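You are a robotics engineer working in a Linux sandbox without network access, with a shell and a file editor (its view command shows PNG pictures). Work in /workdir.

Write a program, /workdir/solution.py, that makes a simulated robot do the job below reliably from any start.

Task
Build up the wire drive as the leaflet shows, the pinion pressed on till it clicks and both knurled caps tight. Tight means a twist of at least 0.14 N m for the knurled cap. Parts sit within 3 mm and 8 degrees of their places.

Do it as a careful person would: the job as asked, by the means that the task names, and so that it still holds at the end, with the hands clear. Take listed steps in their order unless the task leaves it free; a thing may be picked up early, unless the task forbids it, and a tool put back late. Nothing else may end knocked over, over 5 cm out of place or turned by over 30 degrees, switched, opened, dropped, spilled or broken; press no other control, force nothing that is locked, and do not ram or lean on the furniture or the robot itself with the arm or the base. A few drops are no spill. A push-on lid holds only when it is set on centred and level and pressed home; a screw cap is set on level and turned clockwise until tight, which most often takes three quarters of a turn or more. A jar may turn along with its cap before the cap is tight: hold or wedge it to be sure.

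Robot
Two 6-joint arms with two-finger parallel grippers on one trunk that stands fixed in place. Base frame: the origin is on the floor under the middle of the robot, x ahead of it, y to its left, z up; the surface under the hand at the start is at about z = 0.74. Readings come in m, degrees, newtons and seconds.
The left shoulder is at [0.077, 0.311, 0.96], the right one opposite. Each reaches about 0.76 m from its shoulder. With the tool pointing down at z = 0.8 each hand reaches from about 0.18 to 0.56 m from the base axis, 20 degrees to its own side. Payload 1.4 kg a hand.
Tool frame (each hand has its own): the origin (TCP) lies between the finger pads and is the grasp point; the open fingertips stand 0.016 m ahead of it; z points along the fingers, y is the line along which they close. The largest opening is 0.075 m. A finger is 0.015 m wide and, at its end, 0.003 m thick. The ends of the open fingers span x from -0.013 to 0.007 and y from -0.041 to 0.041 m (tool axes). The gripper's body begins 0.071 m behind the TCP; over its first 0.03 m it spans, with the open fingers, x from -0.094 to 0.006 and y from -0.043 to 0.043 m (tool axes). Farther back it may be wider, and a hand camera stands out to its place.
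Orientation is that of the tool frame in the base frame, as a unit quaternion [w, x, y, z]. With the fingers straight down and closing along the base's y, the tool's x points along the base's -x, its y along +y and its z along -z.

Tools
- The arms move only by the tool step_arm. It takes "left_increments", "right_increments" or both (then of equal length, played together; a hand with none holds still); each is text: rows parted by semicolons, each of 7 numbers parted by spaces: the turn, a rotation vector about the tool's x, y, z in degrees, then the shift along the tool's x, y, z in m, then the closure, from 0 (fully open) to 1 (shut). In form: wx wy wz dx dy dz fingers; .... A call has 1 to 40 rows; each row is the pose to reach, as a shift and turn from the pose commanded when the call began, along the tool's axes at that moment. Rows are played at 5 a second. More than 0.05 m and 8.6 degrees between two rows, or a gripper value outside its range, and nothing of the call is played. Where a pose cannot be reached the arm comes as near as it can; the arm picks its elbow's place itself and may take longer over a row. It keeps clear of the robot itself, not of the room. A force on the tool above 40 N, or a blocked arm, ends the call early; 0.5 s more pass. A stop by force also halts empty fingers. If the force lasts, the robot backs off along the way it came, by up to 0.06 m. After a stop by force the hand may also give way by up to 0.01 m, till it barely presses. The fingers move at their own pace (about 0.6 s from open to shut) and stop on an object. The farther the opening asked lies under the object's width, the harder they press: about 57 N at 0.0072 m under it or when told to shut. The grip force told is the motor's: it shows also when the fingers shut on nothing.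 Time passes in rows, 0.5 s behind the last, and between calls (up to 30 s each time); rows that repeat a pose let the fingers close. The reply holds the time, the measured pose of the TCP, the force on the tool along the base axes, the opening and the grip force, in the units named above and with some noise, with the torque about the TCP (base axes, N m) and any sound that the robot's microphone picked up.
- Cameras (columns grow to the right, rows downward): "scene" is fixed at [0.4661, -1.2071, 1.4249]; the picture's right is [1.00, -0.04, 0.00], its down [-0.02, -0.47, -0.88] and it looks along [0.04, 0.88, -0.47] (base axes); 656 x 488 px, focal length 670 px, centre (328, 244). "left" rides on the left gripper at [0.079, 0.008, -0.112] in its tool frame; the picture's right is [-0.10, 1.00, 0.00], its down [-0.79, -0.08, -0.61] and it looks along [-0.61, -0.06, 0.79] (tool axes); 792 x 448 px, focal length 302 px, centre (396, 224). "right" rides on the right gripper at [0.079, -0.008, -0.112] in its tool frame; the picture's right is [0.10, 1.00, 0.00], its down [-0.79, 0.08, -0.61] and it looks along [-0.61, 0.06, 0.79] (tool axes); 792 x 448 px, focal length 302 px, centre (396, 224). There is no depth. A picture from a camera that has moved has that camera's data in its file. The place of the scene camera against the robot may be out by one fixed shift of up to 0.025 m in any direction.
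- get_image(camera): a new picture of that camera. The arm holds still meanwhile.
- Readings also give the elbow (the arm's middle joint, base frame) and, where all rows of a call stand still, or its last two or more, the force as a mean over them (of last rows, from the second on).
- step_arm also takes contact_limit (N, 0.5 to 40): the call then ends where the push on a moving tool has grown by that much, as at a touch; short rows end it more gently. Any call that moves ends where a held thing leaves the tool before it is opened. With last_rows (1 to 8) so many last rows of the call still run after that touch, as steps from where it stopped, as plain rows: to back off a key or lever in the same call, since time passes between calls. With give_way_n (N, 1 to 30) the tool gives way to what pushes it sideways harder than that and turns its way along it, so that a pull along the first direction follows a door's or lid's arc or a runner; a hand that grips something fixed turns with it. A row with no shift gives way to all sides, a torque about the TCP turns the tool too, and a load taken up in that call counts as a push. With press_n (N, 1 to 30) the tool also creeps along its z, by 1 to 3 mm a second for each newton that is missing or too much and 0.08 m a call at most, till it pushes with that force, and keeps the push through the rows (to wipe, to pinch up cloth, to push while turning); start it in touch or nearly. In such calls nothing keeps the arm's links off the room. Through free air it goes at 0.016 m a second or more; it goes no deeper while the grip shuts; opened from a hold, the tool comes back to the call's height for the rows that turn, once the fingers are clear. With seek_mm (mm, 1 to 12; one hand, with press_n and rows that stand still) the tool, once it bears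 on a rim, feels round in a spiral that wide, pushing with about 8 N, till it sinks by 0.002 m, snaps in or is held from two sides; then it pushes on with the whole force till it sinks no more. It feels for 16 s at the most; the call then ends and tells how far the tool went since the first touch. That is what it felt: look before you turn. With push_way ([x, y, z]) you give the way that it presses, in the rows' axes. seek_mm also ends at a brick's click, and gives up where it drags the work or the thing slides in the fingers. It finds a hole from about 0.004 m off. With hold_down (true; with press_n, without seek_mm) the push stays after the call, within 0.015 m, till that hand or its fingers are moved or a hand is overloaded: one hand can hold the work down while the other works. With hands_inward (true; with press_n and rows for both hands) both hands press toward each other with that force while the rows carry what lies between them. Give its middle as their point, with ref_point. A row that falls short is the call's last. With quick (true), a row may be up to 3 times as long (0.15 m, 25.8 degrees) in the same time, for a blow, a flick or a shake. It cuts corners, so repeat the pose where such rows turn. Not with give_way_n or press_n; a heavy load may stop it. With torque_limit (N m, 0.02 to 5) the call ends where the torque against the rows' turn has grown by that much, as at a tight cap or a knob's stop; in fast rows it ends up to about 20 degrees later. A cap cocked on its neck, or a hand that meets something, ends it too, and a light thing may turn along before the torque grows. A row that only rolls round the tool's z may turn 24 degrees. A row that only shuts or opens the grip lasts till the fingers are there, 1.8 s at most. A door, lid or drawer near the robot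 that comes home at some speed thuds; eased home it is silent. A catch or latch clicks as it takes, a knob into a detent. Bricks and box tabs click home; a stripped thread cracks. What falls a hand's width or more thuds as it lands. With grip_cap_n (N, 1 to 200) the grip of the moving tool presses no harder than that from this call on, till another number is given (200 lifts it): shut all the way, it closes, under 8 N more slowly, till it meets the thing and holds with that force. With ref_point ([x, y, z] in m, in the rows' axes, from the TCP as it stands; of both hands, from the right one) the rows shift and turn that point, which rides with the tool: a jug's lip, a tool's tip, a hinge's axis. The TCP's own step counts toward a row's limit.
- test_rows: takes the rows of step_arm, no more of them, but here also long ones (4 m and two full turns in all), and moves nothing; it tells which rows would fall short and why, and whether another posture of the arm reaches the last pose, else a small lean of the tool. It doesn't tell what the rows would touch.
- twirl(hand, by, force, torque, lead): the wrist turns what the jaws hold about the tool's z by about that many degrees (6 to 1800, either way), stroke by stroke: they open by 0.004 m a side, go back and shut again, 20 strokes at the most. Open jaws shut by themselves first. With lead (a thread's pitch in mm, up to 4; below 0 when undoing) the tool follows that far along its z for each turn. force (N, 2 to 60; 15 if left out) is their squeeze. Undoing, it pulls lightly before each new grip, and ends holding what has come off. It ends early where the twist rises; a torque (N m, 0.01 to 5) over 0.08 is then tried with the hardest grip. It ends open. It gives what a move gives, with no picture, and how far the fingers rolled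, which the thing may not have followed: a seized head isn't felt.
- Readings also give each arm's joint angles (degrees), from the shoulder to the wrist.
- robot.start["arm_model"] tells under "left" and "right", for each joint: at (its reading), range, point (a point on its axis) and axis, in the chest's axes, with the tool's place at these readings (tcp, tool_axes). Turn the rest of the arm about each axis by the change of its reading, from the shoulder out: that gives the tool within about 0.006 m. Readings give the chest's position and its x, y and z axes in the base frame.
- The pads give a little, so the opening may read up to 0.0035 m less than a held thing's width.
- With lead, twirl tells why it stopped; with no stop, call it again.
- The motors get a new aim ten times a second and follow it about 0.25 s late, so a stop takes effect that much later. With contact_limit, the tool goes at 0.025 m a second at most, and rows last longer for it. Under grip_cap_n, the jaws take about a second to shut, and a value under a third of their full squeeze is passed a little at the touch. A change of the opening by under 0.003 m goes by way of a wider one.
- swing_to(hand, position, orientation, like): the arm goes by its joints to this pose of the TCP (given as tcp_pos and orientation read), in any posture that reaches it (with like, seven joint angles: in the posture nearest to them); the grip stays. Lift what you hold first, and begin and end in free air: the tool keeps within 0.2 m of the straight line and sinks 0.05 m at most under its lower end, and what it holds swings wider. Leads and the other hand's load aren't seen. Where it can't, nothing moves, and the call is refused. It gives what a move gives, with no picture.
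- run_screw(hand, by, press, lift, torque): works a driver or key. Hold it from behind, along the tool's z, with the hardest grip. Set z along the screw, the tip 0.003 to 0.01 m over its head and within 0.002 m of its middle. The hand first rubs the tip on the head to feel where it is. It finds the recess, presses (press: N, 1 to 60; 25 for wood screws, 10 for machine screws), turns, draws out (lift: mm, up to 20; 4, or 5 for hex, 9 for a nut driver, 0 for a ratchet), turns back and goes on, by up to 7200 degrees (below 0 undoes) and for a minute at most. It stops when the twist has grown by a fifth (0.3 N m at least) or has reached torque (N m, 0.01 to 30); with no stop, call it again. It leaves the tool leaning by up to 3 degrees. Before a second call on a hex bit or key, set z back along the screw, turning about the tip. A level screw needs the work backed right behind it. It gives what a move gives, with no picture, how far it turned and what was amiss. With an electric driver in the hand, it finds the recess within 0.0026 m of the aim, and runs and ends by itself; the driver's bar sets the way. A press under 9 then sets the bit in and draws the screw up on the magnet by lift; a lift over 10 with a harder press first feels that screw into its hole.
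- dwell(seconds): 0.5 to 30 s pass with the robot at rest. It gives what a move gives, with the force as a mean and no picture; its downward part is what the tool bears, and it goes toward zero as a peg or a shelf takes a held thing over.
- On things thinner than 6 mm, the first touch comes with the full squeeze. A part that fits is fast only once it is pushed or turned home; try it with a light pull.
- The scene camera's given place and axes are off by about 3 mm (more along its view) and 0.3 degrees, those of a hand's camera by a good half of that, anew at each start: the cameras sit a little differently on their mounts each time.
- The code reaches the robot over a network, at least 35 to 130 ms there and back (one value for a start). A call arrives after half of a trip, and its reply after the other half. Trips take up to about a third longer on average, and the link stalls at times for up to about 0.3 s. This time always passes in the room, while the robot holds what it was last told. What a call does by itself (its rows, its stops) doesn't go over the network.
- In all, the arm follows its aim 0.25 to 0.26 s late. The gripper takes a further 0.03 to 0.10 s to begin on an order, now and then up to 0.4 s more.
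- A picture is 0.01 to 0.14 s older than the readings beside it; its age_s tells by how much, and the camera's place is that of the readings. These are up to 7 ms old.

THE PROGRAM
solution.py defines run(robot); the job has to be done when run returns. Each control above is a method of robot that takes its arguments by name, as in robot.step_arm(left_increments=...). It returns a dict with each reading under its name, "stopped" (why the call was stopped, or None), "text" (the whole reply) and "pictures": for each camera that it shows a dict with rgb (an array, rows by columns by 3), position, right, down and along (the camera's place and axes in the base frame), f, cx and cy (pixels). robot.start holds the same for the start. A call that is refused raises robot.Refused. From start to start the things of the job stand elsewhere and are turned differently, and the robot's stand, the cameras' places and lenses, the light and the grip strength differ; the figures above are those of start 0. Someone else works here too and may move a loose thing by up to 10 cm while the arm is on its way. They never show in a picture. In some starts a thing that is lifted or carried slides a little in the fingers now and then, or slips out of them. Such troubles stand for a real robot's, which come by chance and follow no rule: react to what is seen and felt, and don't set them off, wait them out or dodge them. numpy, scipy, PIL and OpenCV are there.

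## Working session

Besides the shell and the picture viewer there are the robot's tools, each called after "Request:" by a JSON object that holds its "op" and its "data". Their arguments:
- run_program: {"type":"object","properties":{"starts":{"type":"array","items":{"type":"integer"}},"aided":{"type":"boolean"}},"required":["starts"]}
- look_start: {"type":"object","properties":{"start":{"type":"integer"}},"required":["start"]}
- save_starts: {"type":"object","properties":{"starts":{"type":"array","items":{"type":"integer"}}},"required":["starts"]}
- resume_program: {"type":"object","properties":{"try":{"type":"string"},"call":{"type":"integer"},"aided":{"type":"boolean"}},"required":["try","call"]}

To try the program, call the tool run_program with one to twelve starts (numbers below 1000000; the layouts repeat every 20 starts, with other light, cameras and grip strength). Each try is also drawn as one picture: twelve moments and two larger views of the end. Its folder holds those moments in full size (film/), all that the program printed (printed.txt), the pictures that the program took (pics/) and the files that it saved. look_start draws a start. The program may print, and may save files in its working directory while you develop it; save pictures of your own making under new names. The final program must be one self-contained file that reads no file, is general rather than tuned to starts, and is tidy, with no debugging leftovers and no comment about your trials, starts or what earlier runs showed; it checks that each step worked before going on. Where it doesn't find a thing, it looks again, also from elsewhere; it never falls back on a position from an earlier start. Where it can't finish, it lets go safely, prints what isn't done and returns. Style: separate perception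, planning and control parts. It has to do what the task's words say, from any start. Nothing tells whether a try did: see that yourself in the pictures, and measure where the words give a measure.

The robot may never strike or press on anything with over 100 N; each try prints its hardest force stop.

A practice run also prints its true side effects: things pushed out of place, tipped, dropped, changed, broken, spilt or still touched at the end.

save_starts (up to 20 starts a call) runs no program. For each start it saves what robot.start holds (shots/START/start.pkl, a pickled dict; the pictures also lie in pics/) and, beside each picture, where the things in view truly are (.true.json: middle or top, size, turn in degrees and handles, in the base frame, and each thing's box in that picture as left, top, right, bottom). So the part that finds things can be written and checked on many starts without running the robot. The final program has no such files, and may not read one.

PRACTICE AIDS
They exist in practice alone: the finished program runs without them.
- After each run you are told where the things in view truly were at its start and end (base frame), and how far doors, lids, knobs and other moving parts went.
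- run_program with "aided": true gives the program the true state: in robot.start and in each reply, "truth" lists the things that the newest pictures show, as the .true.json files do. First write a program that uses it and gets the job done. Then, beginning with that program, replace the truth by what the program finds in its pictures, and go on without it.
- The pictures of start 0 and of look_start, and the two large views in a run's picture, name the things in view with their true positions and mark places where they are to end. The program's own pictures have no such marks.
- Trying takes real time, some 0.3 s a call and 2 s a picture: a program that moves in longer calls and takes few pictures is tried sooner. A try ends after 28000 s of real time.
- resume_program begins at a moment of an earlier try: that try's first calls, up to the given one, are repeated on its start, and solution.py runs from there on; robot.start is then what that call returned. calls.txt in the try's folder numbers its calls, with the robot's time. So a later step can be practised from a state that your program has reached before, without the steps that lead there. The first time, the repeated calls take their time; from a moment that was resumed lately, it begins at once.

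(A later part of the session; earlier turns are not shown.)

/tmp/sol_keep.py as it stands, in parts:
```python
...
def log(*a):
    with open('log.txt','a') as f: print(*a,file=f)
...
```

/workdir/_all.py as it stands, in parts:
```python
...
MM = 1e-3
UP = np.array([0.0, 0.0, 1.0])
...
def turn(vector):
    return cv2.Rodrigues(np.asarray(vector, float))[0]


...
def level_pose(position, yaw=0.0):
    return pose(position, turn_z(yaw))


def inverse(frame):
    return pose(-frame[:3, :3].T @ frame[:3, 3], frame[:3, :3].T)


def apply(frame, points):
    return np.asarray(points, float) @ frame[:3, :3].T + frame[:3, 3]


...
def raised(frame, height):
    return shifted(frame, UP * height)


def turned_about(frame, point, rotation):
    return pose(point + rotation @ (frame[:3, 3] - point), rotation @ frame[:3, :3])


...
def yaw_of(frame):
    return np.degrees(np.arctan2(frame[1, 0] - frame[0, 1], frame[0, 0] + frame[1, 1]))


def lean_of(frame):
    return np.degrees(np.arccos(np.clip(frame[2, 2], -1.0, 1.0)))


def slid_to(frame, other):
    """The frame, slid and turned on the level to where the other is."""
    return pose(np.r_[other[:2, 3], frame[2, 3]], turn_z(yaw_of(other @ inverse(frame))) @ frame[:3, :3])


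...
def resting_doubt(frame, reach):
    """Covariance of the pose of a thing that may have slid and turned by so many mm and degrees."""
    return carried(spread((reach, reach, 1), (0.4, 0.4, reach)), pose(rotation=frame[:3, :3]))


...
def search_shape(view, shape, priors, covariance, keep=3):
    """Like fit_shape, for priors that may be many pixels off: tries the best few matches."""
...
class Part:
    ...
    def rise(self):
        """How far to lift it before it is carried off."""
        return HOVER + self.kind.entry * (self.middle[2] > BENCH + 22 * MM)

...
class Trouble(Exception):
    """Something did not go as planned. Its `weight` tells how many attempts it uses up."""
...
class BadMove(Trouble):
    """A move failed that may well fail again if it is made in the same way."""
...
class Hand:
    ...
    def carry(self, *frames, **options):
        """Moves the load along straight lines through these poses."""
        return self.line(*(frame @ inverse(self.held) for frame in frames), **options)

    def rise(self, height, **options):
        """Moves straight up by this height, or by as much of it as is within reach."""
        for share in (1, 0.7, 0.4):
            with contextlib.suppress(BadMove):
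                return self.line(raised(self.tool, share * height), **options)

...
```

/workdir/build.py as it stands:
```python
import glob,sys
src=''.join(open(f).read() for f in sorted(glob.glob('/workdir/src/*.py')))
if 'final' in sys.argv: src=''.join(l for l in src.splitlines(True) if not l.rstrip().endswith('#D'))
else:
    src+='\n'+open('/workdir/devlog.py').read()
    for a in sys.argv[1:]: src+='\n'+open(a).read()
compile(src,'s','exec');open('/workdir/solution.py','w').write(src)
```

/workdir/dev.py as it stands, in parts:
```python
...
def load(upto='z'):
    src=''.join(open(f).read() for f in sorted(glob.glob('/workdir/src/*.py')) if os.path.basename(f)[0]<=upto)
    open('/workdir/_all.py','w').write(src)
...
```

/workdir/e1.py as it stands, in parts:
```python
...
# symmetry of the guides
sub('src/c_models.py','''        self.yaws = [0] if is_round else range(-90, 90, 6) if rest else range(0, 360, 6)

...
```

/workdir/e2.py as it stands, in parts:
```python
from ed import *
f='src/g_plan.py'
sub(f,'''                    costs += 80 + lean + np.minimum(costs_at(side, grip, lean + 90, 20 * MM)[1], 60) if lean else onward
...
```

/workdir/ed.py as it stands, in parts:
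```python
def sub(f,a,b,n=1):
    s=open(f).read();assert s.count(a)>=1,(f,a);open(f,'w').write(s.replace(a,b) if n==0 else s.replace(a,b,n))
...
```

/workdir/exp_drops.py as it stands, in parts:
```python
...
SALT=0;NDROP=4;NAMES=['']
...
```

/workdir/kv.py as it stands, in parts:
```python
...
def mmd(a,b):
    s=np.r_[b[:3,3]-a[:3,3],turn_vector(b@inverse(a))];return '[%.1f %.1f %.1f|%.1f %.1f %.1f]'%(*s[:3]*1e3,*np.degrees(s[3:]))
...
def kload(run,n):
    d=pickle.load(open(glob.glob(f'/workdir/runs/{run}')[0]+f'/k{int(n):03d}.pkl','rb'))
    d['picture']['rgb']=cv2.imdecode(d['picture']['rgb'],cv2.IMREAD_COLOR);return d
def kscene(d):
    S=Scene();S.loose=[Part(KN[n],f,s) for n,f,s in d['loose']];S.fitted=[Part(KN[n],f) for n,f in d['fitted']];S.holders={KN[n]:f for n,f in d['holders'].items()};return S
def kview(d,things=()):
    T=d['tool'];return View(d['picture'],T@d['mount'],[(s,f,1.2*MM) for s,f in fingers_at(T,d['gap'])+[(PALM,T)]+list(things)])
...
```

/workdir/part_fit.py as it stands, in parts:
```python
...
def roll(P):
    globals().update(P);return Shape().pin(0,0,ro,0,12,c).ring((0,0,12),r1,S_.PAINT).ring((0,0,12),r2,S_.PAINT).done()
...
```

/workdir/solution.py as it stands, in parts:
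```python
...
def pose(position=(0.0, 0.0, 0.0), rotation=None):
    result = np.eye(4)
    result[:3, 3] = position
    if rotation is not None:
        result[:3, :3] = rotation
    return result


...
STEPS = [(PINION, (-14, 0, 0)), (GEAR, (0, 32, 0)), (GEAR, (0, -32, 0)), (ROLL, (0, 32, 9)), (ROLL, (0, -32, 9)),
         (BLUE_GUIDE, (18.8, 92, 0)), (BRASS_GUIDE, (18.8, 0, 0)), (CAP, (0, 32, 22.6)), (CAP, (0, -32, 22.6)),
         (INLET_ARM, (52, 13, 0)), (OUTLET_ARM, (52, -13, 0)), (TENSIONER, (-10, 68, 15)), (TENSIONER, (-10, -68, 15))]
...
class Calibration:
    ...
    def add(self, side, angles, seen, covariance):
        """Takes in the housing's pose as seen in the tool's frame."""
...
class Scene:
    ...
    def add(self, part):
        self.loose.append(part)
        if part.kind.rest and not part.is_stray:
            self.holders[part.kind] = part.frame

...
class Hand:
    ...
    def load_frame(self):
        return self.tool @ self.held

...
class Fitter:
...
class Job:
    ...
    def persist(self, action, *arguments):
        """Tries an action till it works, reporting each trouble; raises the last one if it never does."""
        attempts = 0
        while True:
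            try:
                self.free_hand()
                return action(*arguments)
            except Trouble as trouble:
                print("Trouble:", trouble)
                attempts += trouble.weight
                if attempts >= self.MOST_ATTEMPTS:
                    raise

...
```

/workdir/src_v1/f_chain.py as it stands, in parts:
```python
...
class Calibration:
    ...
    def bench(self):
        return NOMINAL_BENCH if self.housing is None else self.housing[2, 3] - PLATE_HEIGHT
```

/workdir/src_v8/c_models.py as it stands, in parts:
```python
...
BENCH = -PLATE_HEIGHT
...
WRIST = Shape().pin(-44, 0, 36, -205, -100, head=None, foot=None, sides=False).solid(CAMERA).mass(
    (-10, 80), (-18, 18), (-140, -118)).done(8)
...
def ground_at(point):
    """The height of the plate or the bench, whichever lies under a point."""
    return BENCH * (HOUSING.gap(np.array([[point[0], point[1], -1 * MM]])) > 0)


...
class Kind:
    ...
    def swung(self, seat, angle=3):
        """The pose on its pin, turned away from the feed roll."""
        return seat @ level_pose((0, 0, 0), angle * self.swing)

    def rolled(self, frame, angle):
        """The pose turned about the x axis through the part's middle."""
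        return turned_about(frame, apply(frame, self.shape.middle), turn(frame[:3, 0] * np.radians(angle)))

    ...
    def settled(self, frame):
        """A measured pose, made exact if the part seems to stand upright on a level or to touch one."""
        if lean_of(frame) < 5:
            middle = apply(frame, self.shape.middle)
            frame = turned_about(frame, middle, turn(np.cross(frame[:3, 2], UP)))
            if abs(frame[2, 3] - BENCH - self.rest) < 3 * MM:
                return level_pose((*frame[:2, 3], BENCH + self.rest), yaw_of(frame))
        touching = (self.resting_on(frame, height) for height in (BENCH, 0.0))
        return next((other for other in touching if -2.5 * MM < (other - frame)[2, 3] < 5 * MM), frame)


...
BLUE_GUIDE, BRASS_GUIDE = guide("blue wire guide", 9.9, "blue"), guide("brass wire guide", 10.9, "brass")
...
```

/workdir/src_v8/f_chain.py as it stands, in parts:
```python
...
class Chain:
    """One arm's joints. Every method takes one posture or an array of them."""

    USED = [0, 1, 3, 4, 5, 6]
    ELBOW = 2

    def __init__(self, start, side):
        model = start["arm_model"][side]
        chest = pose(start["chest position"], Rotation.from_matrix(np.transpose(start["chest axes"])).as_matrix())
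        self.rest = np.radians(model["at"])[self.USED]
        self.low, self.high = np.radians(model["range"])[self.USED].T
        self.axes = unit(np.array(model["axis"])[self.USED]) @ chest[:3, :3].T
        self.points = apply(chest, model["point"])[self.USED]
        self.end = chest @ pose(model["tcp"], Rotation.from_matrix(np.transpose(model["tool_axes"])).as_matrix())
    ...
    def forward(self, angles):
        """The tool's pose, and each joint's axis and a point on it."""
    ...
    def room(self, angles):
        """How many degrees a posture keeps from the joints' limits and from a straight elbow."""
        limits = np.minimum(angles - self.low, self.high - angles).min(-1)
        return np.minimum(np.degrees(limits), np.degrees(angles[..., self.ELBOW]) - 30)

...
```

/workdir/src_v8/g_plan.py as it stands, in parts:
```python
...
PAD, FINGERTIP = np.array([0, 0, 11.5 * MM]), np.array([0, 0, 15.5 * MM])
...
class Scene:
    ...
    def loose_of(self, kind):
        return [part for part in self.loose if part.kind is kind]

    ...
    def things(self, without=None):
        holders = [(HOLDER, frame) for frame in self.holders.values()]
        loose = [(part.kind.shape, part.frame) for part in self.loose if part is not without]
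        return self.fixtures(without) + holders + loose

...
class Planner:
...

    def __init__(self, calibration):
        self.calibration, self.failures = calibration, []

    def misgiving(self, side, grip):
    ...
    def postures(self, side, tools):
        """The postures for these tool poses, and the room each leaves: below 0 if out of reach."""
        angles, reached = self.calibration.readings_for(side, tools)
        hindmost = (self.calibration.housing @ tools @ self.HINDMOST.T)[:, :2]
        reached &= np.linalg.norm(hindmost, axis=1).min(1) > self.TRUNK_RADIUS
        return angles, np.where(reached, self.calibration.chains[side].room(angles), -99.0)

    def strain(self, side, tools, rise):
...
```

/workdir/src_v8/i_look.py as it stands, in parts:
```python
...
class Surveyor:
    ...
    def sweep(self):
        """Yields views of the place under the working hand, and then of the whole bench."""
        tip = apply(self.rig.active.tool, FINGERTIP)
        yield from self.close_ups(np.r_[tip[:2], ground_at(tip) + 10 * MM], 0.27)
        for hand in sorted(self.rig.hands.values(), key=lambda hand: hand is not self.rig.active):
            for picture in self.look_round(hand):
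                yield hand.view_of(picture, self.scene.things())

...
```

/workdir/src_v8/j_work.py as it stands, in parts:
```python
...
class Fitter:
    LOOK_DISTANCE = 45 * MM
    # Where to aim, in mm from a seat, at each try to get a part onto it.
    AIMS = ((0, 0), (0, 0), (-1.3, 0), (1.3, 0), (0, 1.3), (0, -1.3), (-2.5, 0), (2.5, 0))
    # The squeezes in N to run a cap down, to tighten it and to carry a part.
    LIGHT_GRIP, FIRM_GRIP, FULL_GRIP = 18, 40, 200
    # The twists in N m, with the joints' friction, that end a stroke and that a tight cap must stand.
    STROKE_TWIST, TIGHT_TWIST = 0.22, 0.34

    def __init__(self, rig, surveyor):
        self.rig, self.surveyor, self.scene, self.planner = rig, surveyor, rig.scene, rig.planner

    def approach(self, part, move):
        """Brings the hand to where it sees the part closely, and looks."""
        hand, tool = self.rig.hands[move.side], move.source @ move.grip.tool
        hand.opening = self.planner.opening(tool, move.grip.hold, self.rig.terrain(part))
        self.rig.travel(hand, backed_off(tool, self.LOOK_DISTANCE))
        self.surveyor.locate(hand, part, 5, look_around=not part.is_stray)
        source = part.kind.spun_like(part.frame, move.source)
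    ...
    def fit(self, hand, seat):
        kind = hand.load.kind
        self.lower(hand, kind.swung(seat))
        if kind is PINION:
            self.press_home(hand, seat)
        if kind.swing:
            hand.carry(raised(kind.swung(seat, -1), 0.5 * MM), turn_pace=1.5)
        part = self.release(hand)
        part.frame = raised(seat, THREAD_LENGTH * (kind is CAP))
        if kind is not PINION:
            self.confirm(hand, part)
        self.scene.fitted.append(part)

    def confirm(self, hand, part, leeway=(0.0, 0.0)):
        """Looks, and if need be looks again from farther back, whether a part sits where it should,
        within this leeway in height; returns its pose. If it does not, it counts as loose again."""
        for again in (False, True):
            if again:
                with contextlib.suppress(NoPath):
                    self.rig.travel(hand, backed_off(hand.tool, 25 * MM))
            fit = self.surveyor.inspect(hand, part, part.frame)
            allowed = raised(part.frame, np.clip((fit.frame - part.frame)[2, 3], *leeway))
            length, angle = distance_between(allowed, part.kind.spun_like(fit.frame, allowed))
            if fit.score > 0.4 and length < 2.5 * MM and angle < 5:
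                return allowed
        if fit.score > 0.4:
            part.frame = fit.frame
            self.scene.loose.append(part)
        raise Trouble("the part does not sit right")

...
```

View /workdir/v/a.png

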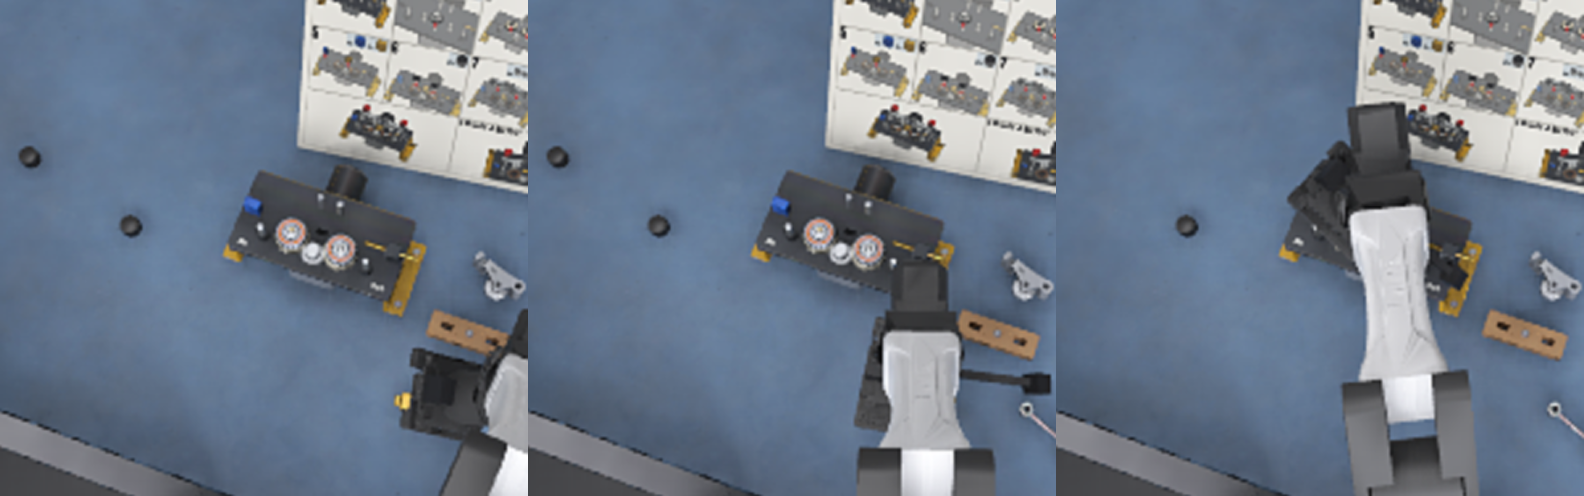

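```bash
cd /workdir; export OMP_NUM_THREADS=1 OPENBLAS_NUM_THREADS=1; ulimit -v 2500000; PYTHONPATH=. python - <<'EOF'
from ed import *
sub('src/g_plan.py','''0.21

    def __init__(self, calibration):''','''0.21
    # The box around the housing with its parts, and how far the joint at the forearm's end must keep from it.
    BULK, FOREARM_RADIUS = np.array([(-38, -108, -68), (73, 108, 30)]) * MM, 70 * MM

    def __init__(self, calibration):''')
sub('src/g_plan.py','''        return angles, np.where(reached, self.calibration.chains[side].room(angles), -99.0)
''','''        chain = self.calibration.chains[side]
        forearm = apply(inverse(self.calibration.housing), chain.forward(angles)[2][:, Chain.WRIST])
        reached &= np.linalg.norm(forearm - np.clip(forearm, *self.BULK), axis=1) > self.FOREARM_RADIUS
        return angles, np.where(reached, chain.room(angles), -99.0)
''')
sub('src/f_chain.py','    ELBOW = 2\n','    ELBOW, WRIST = 2, 4\n')
sub('src/i_look.py','''        """Yields views of the place under the working hand, and then of the whole bench."""
        tip = apply(self.rig.active.tool, FINGERTIP)
''','''        """Yields views of the place under the working hand, which first rises clear of what may lie there,
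        and then of the whole bench."""
        tip = apply(self.rig.active.tool, FINGERTIP)
        if tip[2] < ground_at(tip) + 90 * MM:
            self.rig.active.rise(45 * MM)
''')
sub('src/c_models.py','''        """A measured pose, made exact if the part seems to stand upright on a level or to touch one."""
        if lean_of(frame) < 5:
            middle = apply(frame, self.shape.middle)
            frame = turned_about(frame, middle, turn(np.cross(frame[:3, 2], UP)))
            if abs(frame[2, 3] - BENCH - self.rest) < 3 * MM:
                return level_pose((*frame[:2, 3], BENCH + self.rest), yaw_of(frame))
''','''        """A measured pose, made exact if the part seems to rest on a flat face or to touch a level.
        A guide is flat all round, and so small that its lean is measured poorly."""
        axes, slack = (frame[:3, :3].T, 9) if self.rest else (frame[None, :3, 2], 5)
        top = max([*axes, *-axes], key=lambda axis: axis[2])
        if top[2] > np.cos(np.radians(slack)):
            frame = turned_about(frame, apply(frame, self.shape.middle), turn(np.cross(top, UP)))
        if lean_of(frame) < 0.1 and abs(frame[2, 3] - BENCH - self.rest) < 3 * MM:
            return level_pose((*frame[:2, 3], BENCH + self.rest), yaw_of(frame))
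''')
sub('src/c_models.py','''    def rolled(self, frame, angle):''','''    def gape(self, frame):
        """By how much the part on its pin is turned away from the feed roll."""
        return self.swing * yaw_of(frame)

    def rolled(self, frame, angle):''')
sub('src/j_work.py','''        if kind.swing:
            hand.carry(raised(kind.swung(seat, -1), 0.5 * MM), turn_pace=1.5)
''','''        for angle in (-1, -2):
            if kind.gape(hand.load_frame) > 0:
                hand.carry(raised(kind.swung(seat, angle), 0.5 * MM), turn_pace=1.5)
                log('  swung', mmd(seat, hand.load_frame)) #D
''')
sub('src/j_work.py','''            if fit.score > 0.4 and length < 2.5 * MM and angle < 5:
''','''            if fit.score > 0.4 and length < 2.5 * MM and angle < 5 and part.kind.gape(fit.frame) < self.MOST_GAPE:
''')
sub('src/j_work.py','raise Trouble("the part does not sit right")','raise BadMove("the part does not sit right")')
sub('src/j_work.py','''0.22, 0.34
''','''0.22, 0.34
    # A pressure arm that gapes wider has its fork in the way of the tensioner's knob.
    MOST_GAPE = 1.8
''')
EOF
cat t40.py; grep -n -A8 "^def lean_of\|^def slid_to\|^def resting_doubt" src/*.py | cut -d- -f3-; cat > t45.py <<'EOF'
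from kv import *
for a in (80,88,96,104,112,120):
    d=kload('047_start177',a);S=kscene(d);p=S.loose_of(BRASS_GUIDE)[0];old=p.frame;f=BRASS_GUIDE.settled(old);out='%d lean %.0f %s'%(a,lean_of(old),mmd(old,f))
    for n,r in ((a,5),(a+1,2)):
        v=kview(kload('047_start177',n),S.things(p));fit=search_shape(v,p.kind.shape,[f],resting_doubt(f,r));out+=' %.2f %s'%(fit.score,mmd(f,fit.frame));f=slid_to(f,fit.frame)
    print(out)
EOF
timeout 300 python t45.py
```

```text
from t33 import *
for n in eval(sys.argv[1]):
    S=Scene();S.loose=tparts(L[n]);S.holders={p.kind:p.frame for p in S.loose if p.kind.rest}
    for p in S.loose: p.frame=p.kind.settled(p.frame)
    job=mkjob(S);out='L%d'%n
    for k,pos in STEPS:
        seat=pose(np.array(pos)*MM)
        if not S.loose_of(k): out+=' | %s missing'%k.name;S.fitted.append(Part(k,seat));continue
        if k.is_round and len(sys.argv)<3: S.loose.remove(S.loose_of(k)[0]);S.fitted.append(Part(k,seat));continue
        p,m=job.plan(k,seat)
        if m:
            r=P.postures(m.side,np.array([raised(m.source,p.rise)@m.grip.tool,raised(k.swung(m.target),k.entry+HOVER)@m.grip.tool]))[1]
            out+=' | %s %s h%d t%d c%.0f r%.0f/%.0f%s'%(k.name[:4],m.side[0],k.holds.index(m.grip.hold),m.grip.tilt,m.cost,*r,'' if np.allclose(m.target[:3,3],seat[:3,3]) else ' RELAY')
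        else: out+=' | %s NONE'%k.name[:4]
        S.loose.remove(p);S.fitted.append(Part(k,seat))
    print(out,flush=True)
src/a_geometry.py:112:def lean_of(frame):
    return np.degrees(np.arccos(np.clip(frame[2, 2], -1.0, 1.0)))


src/a_geometry.py:116:def slid_to(frame, other):
    """The frame, slid and turned on the level to where the other is."""
    return pose(np.r_[other[:2, 3], frame[2, 3]], turn_z(yaw_of(other @ inverse(frame))) @ frame[:3, :3])


def spread(shift_mm, turn_deg):
    """Covariance of a pose along its own axes."""
    return np.diag(np.r_[np.ones(3) * shift_mm * MM, np.radians(np.ones(3) * turn_deg)] ** 2)


src/a_geometry.py:138:def resting_doubt(frame, reach):
    """Covariance of the pose of a thing that may have slid and turned by so many mm and degrees."""
    return carried(spread((reach, reach, 1), (0.4, 0.4, reach)), pose(rotation=frame[:3, :3]))


80 lean 95 [0.0 0.0 -3.1|-5.9 4.4 0.0] 0.82 [-0.2 -1.9 -0.1|0.2 0.0 -0.6] 0.89 [0.5 1.1 -0.0|0.1 0.0 0.0]
88 lean 94 [0.0 0.0 -2.9|-5.2 5.3 0.0] 0.84 [-0.3 -0.2 -0.2|0.2 0.0 -0.9] 0.88 [0.8 0.8 0.1|0.1 0.0 0.4]
96 lean 93 [0.0 0.0 -1.8|-3.5 1.6 0.0] 0.84 [-0.5 -1.1 0.1|0.1 0.0 -0.6] 0.85 [0.8 1.4 0.1|0.1 0.0 0.1]
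104 lean 97 [0.0 0.1 -1.0|-7.6 4.5 -0.0] 0.77 [0.9 -2.0 -1.6|-0.0 0.0 -0.6] 0.79 [-0.0 0.3 -1.6|-0.1 0.0 0.4]
112 lean 95 [0.0 0.0 -3.2|-6.2 4.3 -0.0] 0.84 [-0.2 -0.5 -0.3|0.2 0.0 -1.7] 0.91 [1.0 1.0 -0.1|0.1 0.0 -0.0]
120 lean 95 [0.0 0.0 -0.8|-6.2 5.7 0.0] 0.78 [0.2 -2.3 -1.4|0.1 0.0 -0.2] 0.83 [0.7 1.0 -1.6|-0.1 0.0 0.1]
```

```bash
cd /workdir; export OMP_NUM_THREADS=1 OPENBLAS_NUM_THREADS=1; ulimit -v 2500000; cat dev.py | head -12; time timeout 560 python t40.py "range(20)" all > plans_v9.txt; wc -l plans_v9.txt; grep -o -E "^L[0-9]+|[a-z]+ NONE|[a-z]+ [lr] h[^|]*RELAY" plans_v9.txt | tr '\n' ' '
```

```text
import glob,pickle,sys,os,time
def load(upto='z'):
    src=''.join(open(f).read() for f in sorted(glob.glob('/workdir/src/*.py')) if os.path.basename(f)[0]<=upto)
    open('/workdir/_all.py','w').write(src)
load(os.environ.get('UPTO','z'))
from _all import *
def campose(p):
    return pose(p['position'],Rotation.from_matrix(np.array([p['right'],p['down'],p['along']]).T).as_matrix())
def tcp(r,h):
    q=r[h+'_orientation'];return pose(r[h+'_tcp_pos'],Rotation.from_quat([*q[1:],q[0]]).as_matrix())
def draw(view,items,sc=2,crop=None,size=None):
    im=cv2.resize(view.rgb[:,:,::-1],None,fx=sc,fy=sc,interpolation=cv2.INTER_CUBIC)
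20 plans_v9.txt
L0 L1 L2 L3 L4 inle NONE L5 pini NONE L6 L7 L8 L9 L10 inle r h2 t40 c34 r20/71 RELAY L11 L12 L13 L14 L15 L16 L17 L18 L19 pini NONE 
real	0m56.614s
user	0m53.711s
sys	0m2.522s
```

```bash
cd /workdir; export OMP_NUM_THREADS=1 OPENBLAS_NUM_THREADS=1; ulimit -v 2500000; timeout 560 python t33.py 0 32 guide | cut -c1-230
```

```text
0 L17 blue wire guide [   0 -151  -62] lean 90: hook[ 28 -20] sl15 [r h6 0/-80 sl 10>45 c180 35>90] [r h4 0/55 sl 35>55 c30 0>0] [l h0 0/25 sl 25>25 c8 seat] ok 8s
2 L16 blue wire guide [66 25  6] lean 90: hook[-33  49] sl45 [r h3 0/130 sl 40>50 c301 80>90] [r h1 0/-55 sl 35>45 c148 10>90] [r h6 0/-45 sl 45>45 c31 0>0] [l h0 0/25 sl 25>25 c6 seat] ok 12s
4 L14 blue wire guide [  -6 -100    9] lean 90: [r h10 90/45 sl 45>45 c34 0>0] [l h0 0/25 sl 25>25 c7 seat] ok 3s
6 L8 blue wire guide [ -77 -132  -62] lean 90: [r h11 0/-90 sl 0>0 c291 90>90] [r h6 0/-45 sl 45>45 c32 0>0] [l h0 0/25 sl 25>25 c6 seat] ok 5s
8 L14 blue wire guide [-26 -95   6] lean 90: [r h6 0/-40 sl 50>40 c35 0>0] [l h0 0/25 sl 25>25 c7 seat] ok 2s
10 L15 blue wire guide [ -20 -139  -58] lean 90: hook[-60   0] sl15 [r h10 90/-40 sl 50>40 c28 0>0] [l h0 0/25 sl 25>25 c8 seat] ok 5s
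12 L12 blue wire guide [34 92  6] lean 90: [l h4 0/120 sl 30>50 c255 70>90] [l h4 0/55 sl 35>55 c27 0>0] [l h0 0/25 sl 25>25 c6 seat] ok 5s
14 L3 blue wire guide [ 64 -73  15] lean 180: [r h9 90/120 sl 60>50 c292 70>90] [r h8 90/55 sl 35>55 c29 0>0] [l h0 0/25 sl 25>25 c6 seat] ok 4s
16 L10 blue wire guide [ -63 -126  -62] lean 90: [r h6 0/-55 sl 35>45 c139 10>90] [r h6 0/-45 sl 45>45 c31 0>0] [l h0 0/25 sl 25>25 c6 seat] ok 4s
18 L17 blue wire guide [   8 -163  -58] lean 90: [r h10 90/-85 sl 5>45 c189 40>90] [r h10 90/-50 sl 40>45 c121 5>0] [r h0 0/35 sl 35>35 c11 seat] ok 5s
20 L17 blue wire guide [-35 -56  15] lean 180: [r h5 0/-115 sl 65>40 c294 75>90] [r h4 0/55 sl 35>55 c30 0>0] [l h0 0/25 sl 25>25 c8 seat] ok 6s
22 L15 blue wire guide [24  0 15] lean 180: [r h5 0/-120 sl 60>35 c307 85>90] [r h6 0/-45 sl 45>45 c30 0>0] [l h0 0/25 sl 25>25 c7 seat] ok 7s
24 L7 blue wire guide [ -32 -106    9] lean 90: [r h10 90/45 sl 45>45 c28 0>0] [l h0 0/25 sl 25>25 c7 seat] ok 3s
26 L17 blue wire guide [ -13 -101    6] lean 90: [r h3 0/115 sl 25>50 c262 65>90] [r h4 0/55 sl 35>55 c29 0>0] [l h0 0/25 sl 25>25 c8 seat] ok 4s
28 L13 blue wire guide [33 11  6] lean 90: hook[18 57] sl35 [r h6 0/-50 sl 40>45 c138 5>0] [l h0 0/25 sl 25>25 c7 seat] ok 5s
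30 L2 blue wire guide [ -33 -105    6] lean 90: [r h4 0/85 sl 5>55 c172 30>90] [r h4 0/55 sl 35>55 c29 0>0] [l h0 0/25 sl 25>25 c8 seat] ok 5s
```

```bash
cd /workdir; cat exp_drops.py
```

```text
import random
_rnd=[None];_plan={};_travel=Rig.travel;_install=Job.install;_cur=[None]
def _inst(job,kind,seat):
    if _rnd[0] is None:
        st=job.rig.hands['left'].robot.start;_rnd[0]=random.Random(int(np.asarray(st['pictures']['left']['rgb']).sum())+SALT)
        pool=[i for i,(k,_) in enumerate(STEPS) if any(n in k.name for n in NAMES)]
        for i in _rnd[0].sample(pool,min(NDROP,len(pool))): _plan[i]=_rnd[0].uniform(LOW,1)
        log('DROPPLAN',_plan)
    _cur[0]=next(i for i,(k,p) in enumerate(STEPS) if k is kind and np.allclose(np.array(p)*MM,seat[:3,3]))
    return _install(job,kind,seat)
Job.install=_inst
def _trav(rig,hand,goal):
    if hand.load and _cur[0] in _plan:
        share=_plan.pop(_cur[0]);play=hand.play
        def cut(readings,**o):
            hand.play=play
            n=min(1+int(share*(len(readings)-3)),len(readings)-2);closure=[1]*n+[np.clip(1-(hand.hold.width+8*MM)/FULL_OPENING,0,1)]*2
            path=[hand.command]+readings[:n+2]
            steps=[step_between(hand.command,r) for r in path[1:]]
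            rows=";".join(" ".join(f"{v:.5f}" for v in (*np.degrees(s[3:]),*s[:3],c)) for s,c in zip(steps,closure))
            kind=hand.load.kind;hand.load=None;hand.opening=hand.hold.width+8*MM
            log('DROPAT',kind.name,'row',n,'of',len(readings),mm(apply(inverse(rig.calibration.housing),path[n+1][:3,3])),clock())
            hand.send(hand.robot.step_arm,path,**{hand.side+'_increments':rows})
            hand.set_opening(0.0);hand.is_anchored=False
            raise Trouble("forced slip")
        hand.play=cut
    return _travel(rig,hand,goal)
Rig.travel=_trav
SALT=0;NDROP=4;NAMES=['']
def _work(self):
    undone=[];self.persist(self.surveyor.survey)
    for kind,position in STEPS:
        try: self.persist(self.complete,kind,pose(np.array(position)*MM))
        except Trouble as t: undone.append(f'{kind.name} ({t})')
    self.persist(self.rig.park);return undone
Job.work=_work;Job.MOST_ATTEMPTS=7
NDROP=5;LOW=0.35;SALT=1;NAMES=['guide','tensioner','outlet']
```

```bash
cd /workdir; cat > exp_gape.py <<'EOF'
NDROP=3;LOW=0.2;SALT=2;NAMES=['guide','cap','tensioner']
_fit=Fitter.fit;_seen=set();_rel=Fitter.release
def _release(self,hand):
    k=hand.load.kind
    if k.swing and k not in _seen and hand.load_frame[2,3]>-0.01:
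        _seen.add(k);seat=pose(np.array(dict(STEPS)[k])*MM);hand.carry(raised(k.swung(seat,4),0.5*MM),turn_pace=1.5);log('DROPAT gape',mmd(seat,hand.load_frame))
    return _rel(self,hand)
Fitter.release=_release
EOF
python build.py exp_drops.py exp_gape.py; sed -i 's/^                print("Trouble:", trouble)$//' solution.py
```

```text
(no output)
```

Request:
{"op": "run_program", "data": {"starts": [184,187,190,193,196]}}

```text
start 184: the program ran to its end; ended at 2315 s after 1058 calls; force stops 0; side effects: none; picture: runs/052_start184/film.png
truly, at the start (base frame, m): brass wire guide middle [0.49, -0.235, 0.766], turned -90.0 degrees; blue wire guide middle [0.49, -0.295, 0.766], turned -90.0 degrees; drive gear middle [0.494, 0.217, 0.751], turned -115.0 degrees; feed roll middle [0.563, 0.148, 0.746], turned -97.0 degrees; inlet pressure arm middle [0.627, -0.138, 0.756], turned -92.0 degrees; tensioner middle [0.458, -0.414, 0.751], turned -177.0 degrees; drive gear middle [0.439, 0.284, 0.751], turned -82.0 degrees; outlet pressure arm middle [0.576, -0.292, 0.756], turned -74.0 degrees; tensioner middle [0.612, -0.421, 0.751], turned -179.0 degrees; motor pinion middle [0.417, 0.144, 0.75], turned -121.0 degrees; knurled cap middle [0.5, 0.28, 0.748], turned -105.0 degrees; knurled cap middle [0.572, 0.287, 0.748], turned -112.0 degrees
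truly, at the end (base frame, m): brass wire guide middle [0.539, -0.05, 0.817], turned -90.0 degrees; drive gear middle [0.52, -0.018, 0.819], turned -146.0 degrees; inlet pressure arm middle [0.558, -0.009, 0.824], turned -86.0 degrees; tensioner middle [0.555, 0.018, 0.836], turned 90.0 degrees; drive gear middle [0.52, -0.082, 0.819], turned -123.0 degrees; feed roll middle [0.519, -0.082, 0.823], turned -99.0 degrees; outlet pressure arm middle [0.56, -0.092, 0.824], turned -90.0 degrees; tensioner middle [0.555, -0.119, 0.834], turned -91.0 degrees; motor pinion middle [0.506, -0.05, 0.819], turned -141.0 degrees; knurled cap middle [0.531, 0.016, 0.821], turned 90.0 degrees
Not done: knurled cap (the part was not found)

start 187: the program ran to its end; ended at 1172 s after 624 calls; force stops 0; side effects: none; picture: runs/052_start187/film.png
truly, at the start (base frame, m): brass wire guide middle [0.49, -0.235, 0.766], turned -90.0 degrees; blue wire guide middle [0.49, -0.295, 0.766], turned -90.0 degrees; drive gear middle [0.361, 0.182, 0.751], turned -54.0 degrees; feed roll middle [0.555, 0.138, 0.746], turned -96.0 degrees; tensioner middle [0.377, -0.359, 0.751], turned -161.0 degrees; drive gear middle [0.444, 0.253, 0.751], turned -64.0 degrees; feed roll middle [0.582, 0.217, 0.746], turned -78.0 degrees; outlet pressure arm middle [0.711, -0.331, 0.756], turned -88.0 degrees; tensioner middle [0.507, -0.406, 0.751], turned 149.0 degrees; motor pinion middle [0.405, 0.116, 0.75], turned -98.0 degrees; knurled cap middle [0.685, 0.265, 0.748], turned -92.0 degrees; knurled cap middle [0.659, 0.337, 0.748], turned -121.0 degrees
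truly, at the end (base frame, m): brass wire guide middle [0.535, -0.058, 0.819], turned 72.0 degrees; blue wire guide middle [0.539, 0.042, 0.817], turned -90.0 degrees; drive gear middle [0.52, -0.082, 0.819], turned -81.0 degrees; feed roll middle [0.519, -0.018, 0.823], turned -136.0 degrees; inlet pressure arm middle [0.559, -0.009, 0.824], turned -88.0 degrees; tensioner middle [0.598, -0.165, 0.751], turned -162.0 degrees; drive gear middle [0.52, -0.018, 0.819], turned -94.0 degrees; feed roll middle [0.519, -0.082, 0.823], turned -107.0 degrees; outlet pressure arm middle [0.561, -0.092, 0.824], turned -89.0 degrees; tensioner middle [0.555, 0.017, 0.834], turned -91.0 degrees; motor pinion middle [0.506, -0.05, 0.819], turned -117.0 degrees; knurled cap middle [0.52, -0.082, 0.839], turned -133.0 degrees; knurled cap middle [0.52, -0.018, 0.839], turned -161.0 degrees
Not done: brass wire guide (no grip suits the part)
Not done: tensioner (the part was not found)

start 190: the program ran to its end; ended at 1458 s after 718 calls; force stops 0; side effects: none; picture: runs/052_start190/film.png
truly, at the start (base frame, m): brass wire guide middle [0.49, -0.235, 0.766], turned -90.0 degrees; blue wire guide middle [0.49, -0.295, 0.766], turned -90.0 degrees; drive gear middle [0.434, 0.092, 0.751], turned -93.0 degrees; feed roll middle [0.618, 0.083, 0.746], turned -66.0 degrees; inlet pressure arm middle [0.695, -0.234, 0.756], turned -116.0 degrees; tensioner middle [0.412, -0.397, 0.751], turned 151.0 degrees; drive gear middle [0.434, 0.323, 0.751], turned -76.0 degrees; feed roll middle [0.64, 0.202, 0.746], turned -93.0 degrees; outlet pressure arm middle [0.669, -0.4, 0.756], turned -76.0 degrees; tensioner middle [0.503, -0.388, 0.751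], turned -171.0 degrees; motor pinion middle [0.574, 0.18, 0.75], turned -102.0 degrees; knurled cap middle [0.507, 0.278, 0.748], turned -116.0 degrees; knurled cap middle [0.494, 0.374, 0.748], turned -73.0 degrees
truly, at the end (base frame, m): brass wire guide middle [0.539, -0.05, 0.817], turned -91.0 degrees; blue wire guide middle [0.539, 0.042, 0.817], turned -91.0 degrees; drive gear middle [0.52, -0.018, 0.819], turned -112.0 degrees; feed roll middle [0.52, -0.083, 0.823], turned -61.0 degrees; inlet pressure arm middle [0.56, -0.008, 0.824], turned -90.0 degrees; tensioner middle [0.554, 0.018, 0.834], turned -90.0 degrees; drive gear middle [0.52, -0.082, 0.819], turned -116.0 degrees; feed roll middle [0.52, -0.017, 0.823], turned -142.0 degrees; outlet pressure arm middle [0.56, -0.092, 0.824], turned -90.0 degrees; tensioner middle [0.718, -0.174, 0.751], turned 94.0 degrees; motor pinion middle [0.506, -0.05, 0.819], turned -133.0 degrees; knurled cap middle [0.52, -0.082, 0.839], turned -152.0 degrees; knurled cap middle [0.52, -0.018, 0.839], turned -140.0 degrees
Not done: tensioner (the part is no longer where it was)

start 193: the program ran to its end; ended at 1156 s after 640 calls; force stops 0; side effects: none; picture: runs/052_start193/film.png
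truly, at the start (base frame, m): brass wire guide middle [0.49, -0.235, 0.766], turned -90.0 degrees; blue wire guide middle [0.49, -0.295, 0.766], turned -90.0 degrees; drive gear middle [0.415, 0.197, 0.751], turned -76.0 degrees; feed roll middle [0.624, 0.129, 0.746], turned -97.0 degrees; inlet pressure arm middle [0.595, -0.269, 0.756], turned -72.0 degrees; tensioner middle [0.364, -0.292, 0.751], turned 168.0 degrees; drive gear middle [0.391, 0.265, 0.751], turned -102.0 degrees; feed roll middle [0.625, 0.191, 0.746], turned -85.0 degrees; outlet pressure arm middle [0.736, -0.371, 0.756], turned -120.0 degrees; tensioner middle [0.513, -0.445, 0.751], turned -147.0 degrees; motor pinion middle [0.442, 0.081, 0.75], turned -114.0 degrees; knurled cap middle [0.495, 0.206, 0.748], turned -55.0 degrees; knurled cap middle [0.577, 0.31, 0.748], turned -87.0 degrees
truly, at the end (base frame, m): brass wire guide middle [0.539, -0.05, 0.817], turned -89.0 degrees; blue wire guide middle [0.539, 0.042, 0.817], turned -89.0 degrees; drive gear middle [0.52, -0.082, 0.819], turned -106.0 degrees; feed roll middle [0.52, -0.082, 0.823], turned -119.0 degrees; inlet pressure arm middle [0.559, -0.008, 0.824], turned -89.0 degrees; tensioner middle [0.555, 0.018, 0.834], turned -90.0 degrees; drive gear middle [0.52, -0.018, 0.819], turned -133.0 degrees; feed roll middle [0.519, -0.018, 0.823], turned -125.0 degrees; outlet pressure arm middle [0.56, -0.092, 0.824], turned -89.0 degrees; tensioner middle [0.555, -0.118, 0.834], turned -90.0 degrees; motor pinion middle [0.506, -0.05, 0.819], turned -134.0 degrees; knurled cap middle [0.52, -0.082, 0.839], turned -89.0 degrees; knurled cap middle [0.52, -0.018, 0.839], turned -127.0 degrees

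start 196: the program ran to its end; ended at 1227 s after 654 calls; force stops 0; side effects: none; picture: runs/052_start196/film.png
truly, at the start (base frame, m): brass wire guide middle [0.49, -0.235, 0.766], turned -90.0 degrees; blue wire guide middle [0.49, -0.295, 0.766], turned -90.0 degrees; drive gear middle [0.379, 0.207, 0.751], turned -109.0 degrees; feed roll middle [0.578, 0.142, 0.746], turned -76.0 degrees; inlet pressure arm middle [0.646, -0.258, 0.756], turned -95.0 degrees; tensioner middle [0.413, -0.408, 0.751], turned -154.0 degrees; drive gear middle [0.482, 0.285, 0.751], turned -90.0 degrees; feed roll middle [0.571, 0.225, 0.746], turned -90.0 degrees; outlet pressure arm middle [0.68, -0.376, 0.756], turned -66.0 degrees; tensioner middle [0.515, -0.393, 0.751], turned 166.0 degrees; motor pinion middle [0.457, 0.127, 0.75], turned -77.0 degrees; knurled cap middle [0.467, 0.216, 0.748], turned -130.0 degrees; knurled cap middle [0.584, 0.378, 0.748], turned -119.0 degrees
truly, at the end (base frame, m): brass wire guide middle [0.539, -0.05, 0.817], turned -90.0 degrees; blue wire guide middle [0.539, 0.042, 0.817], turned 91.0 degrees; drive gear middle [0.52, -0.082, 0.819], turned -139.0 degrees; feed roll middle [0.519, -0.082, 0.823], turned -97.0 degrees; inlet pressure arm middle [0.56, -0.008, 0.824], turned -91.0 degrees; tensioner middle [0.555, 0.018, 0.834], turned -90.0 degrees; drive gear middle [0.52, -0.018, 0.819], turned -121.0 degrees; feed roll middle [0.519, -0.018, 0.823], turned -140.0 degrees; outlet pressure arm middle [0.56, -0.092, 0.824], turned -90.0 degrees; tensioner middle [0.555, -0.118, 0.834], turned 90.0 degrees; motor pinion middle [0.506, -0.05, 0.819], turned -96.0 degrees; knurled cap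 middle [0.52, -0.082, 0.839], turned -160.0 degrees; knurled cap middle [0.52, -0.018, 0.839], turned -66.0 degrees
```

```bash
cd /workdir && ls && cat build.py && cat lg.sh && wc -l src/*
```

```text
__pycache__
_all.py
_res.py
arm_fit.py
ba0.py
base.py
build.py
crop.py
dev.py
dev2.py
devlog.py
drops.pkl
drops.py
dv.py
e1.py
e2.py
ed.py
en.py
exp_cap.py
exp_cap2.py
exp_drag.py
exp_drag2.py
exp_drop.py
exp_drops.py
exp_fric.py
exp_gape.py
exp_low.py
exp_seek.py
exp_survey.py
exp_swing.py
find_test.out
find_test.py
fing_fit.py
fr.py
hdata.pkl
hdata.py
intr.py
kd.pkl
kin.py
kinfit.py
kinfit2.py
kv.py
lay.py
layouts.pkl
lg.sh
miss.py
mont.py
ortho.py
part_fit.py
parts_view.py
pc.py
pfit.py
pics
plans_new.txt
plans_old.txt
plans_v9.txt
plate.pkl
plate2.pkl
plate2.py
plate_fit.py
pv.py
res.py
runs
sdata.py
shots
show.py
sk.py
solution.py
solution_final_045.py
solution_final_046.py
src
src_v1
src_v2
src_v3
src_v4
src_v5
src_v6
src_v7
src_v8
st0.pkl
st0a.pkl
st1.pkl
st1a.pkl
start0
sv.py
t1.py
t10.py
t11.py
t12.py
t13.py
t14.py
t15.py
t16.py
t17.py
t18.py
t19.py
t2.py
t20.py
t21.py
t22.py
t23.py
t24.py
t25.py
t26.py
t27.py
t28.py
t29.py
t3.py
t30.py
t31.py
t32.py
t33.py
t34.py
t35.py
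t36.py
t37.py
t38.py
t39.py
t3a.out
t3b.out
t4.py
t40.py
t41.py
t42.py
t43.py
t44.py
t45.py
t5.py
t6.py
t7.py
t8.py
t9.py
tq.py
ts.py
v
import glob,sys
src=''.join(open(f).read() for f in sorted(glob.glob('/workdir/src/*.py')))
if 'final' in sys.argv: src=''.join(l for l in src.splitlines(True) if not l.rstrip().endswith('#D'))
else:
    src+='\n'+open('/workdir/devlog.py').read()
    for a in sys.argv[1:]: src+='\n'+open(a).read()
compile(src,'s','exec');open('/workdir/solution.py','w').write(src)
for d in "$@"; do echo "== $d"; grep -E "^(TROUBLE|HOOK|END|EXAMINE|DROPAT|Traceback)|^STEP.*(leans [1-9]|leans 0 [1-9]|-68\. *\] cost)" runs/$d/log.txt | sed 's/ call [0-9]* t=\([0-9]*\) cpu=[0-9]*/ t\1/' | cut -c1-200; done
   142 src/a_geometry.py
   182 src/b_shape.py
   262 src/c_models.py
   216 src/d_fit.py
   131 src/e_find.py
   165 src/e_stray.py
   156 src/f_chain.py
   398 src/g_plan.py
   257 src/h_hand.py
   178 src/i_look.py
   232 src/j_work.py
   124 src/k_job.py
  2443 total
```

```bash
cd /workdir && ls -d */ && ls tries 2>/dev/null | tail -12
```

```text
__pycache__/
pics/
runs/
shots/
src/
src_v1/
src_v2/
src_v3/
src_v4/
src_v5/
src_v6/
src_v7/
src_v8/
start0/
v/
```

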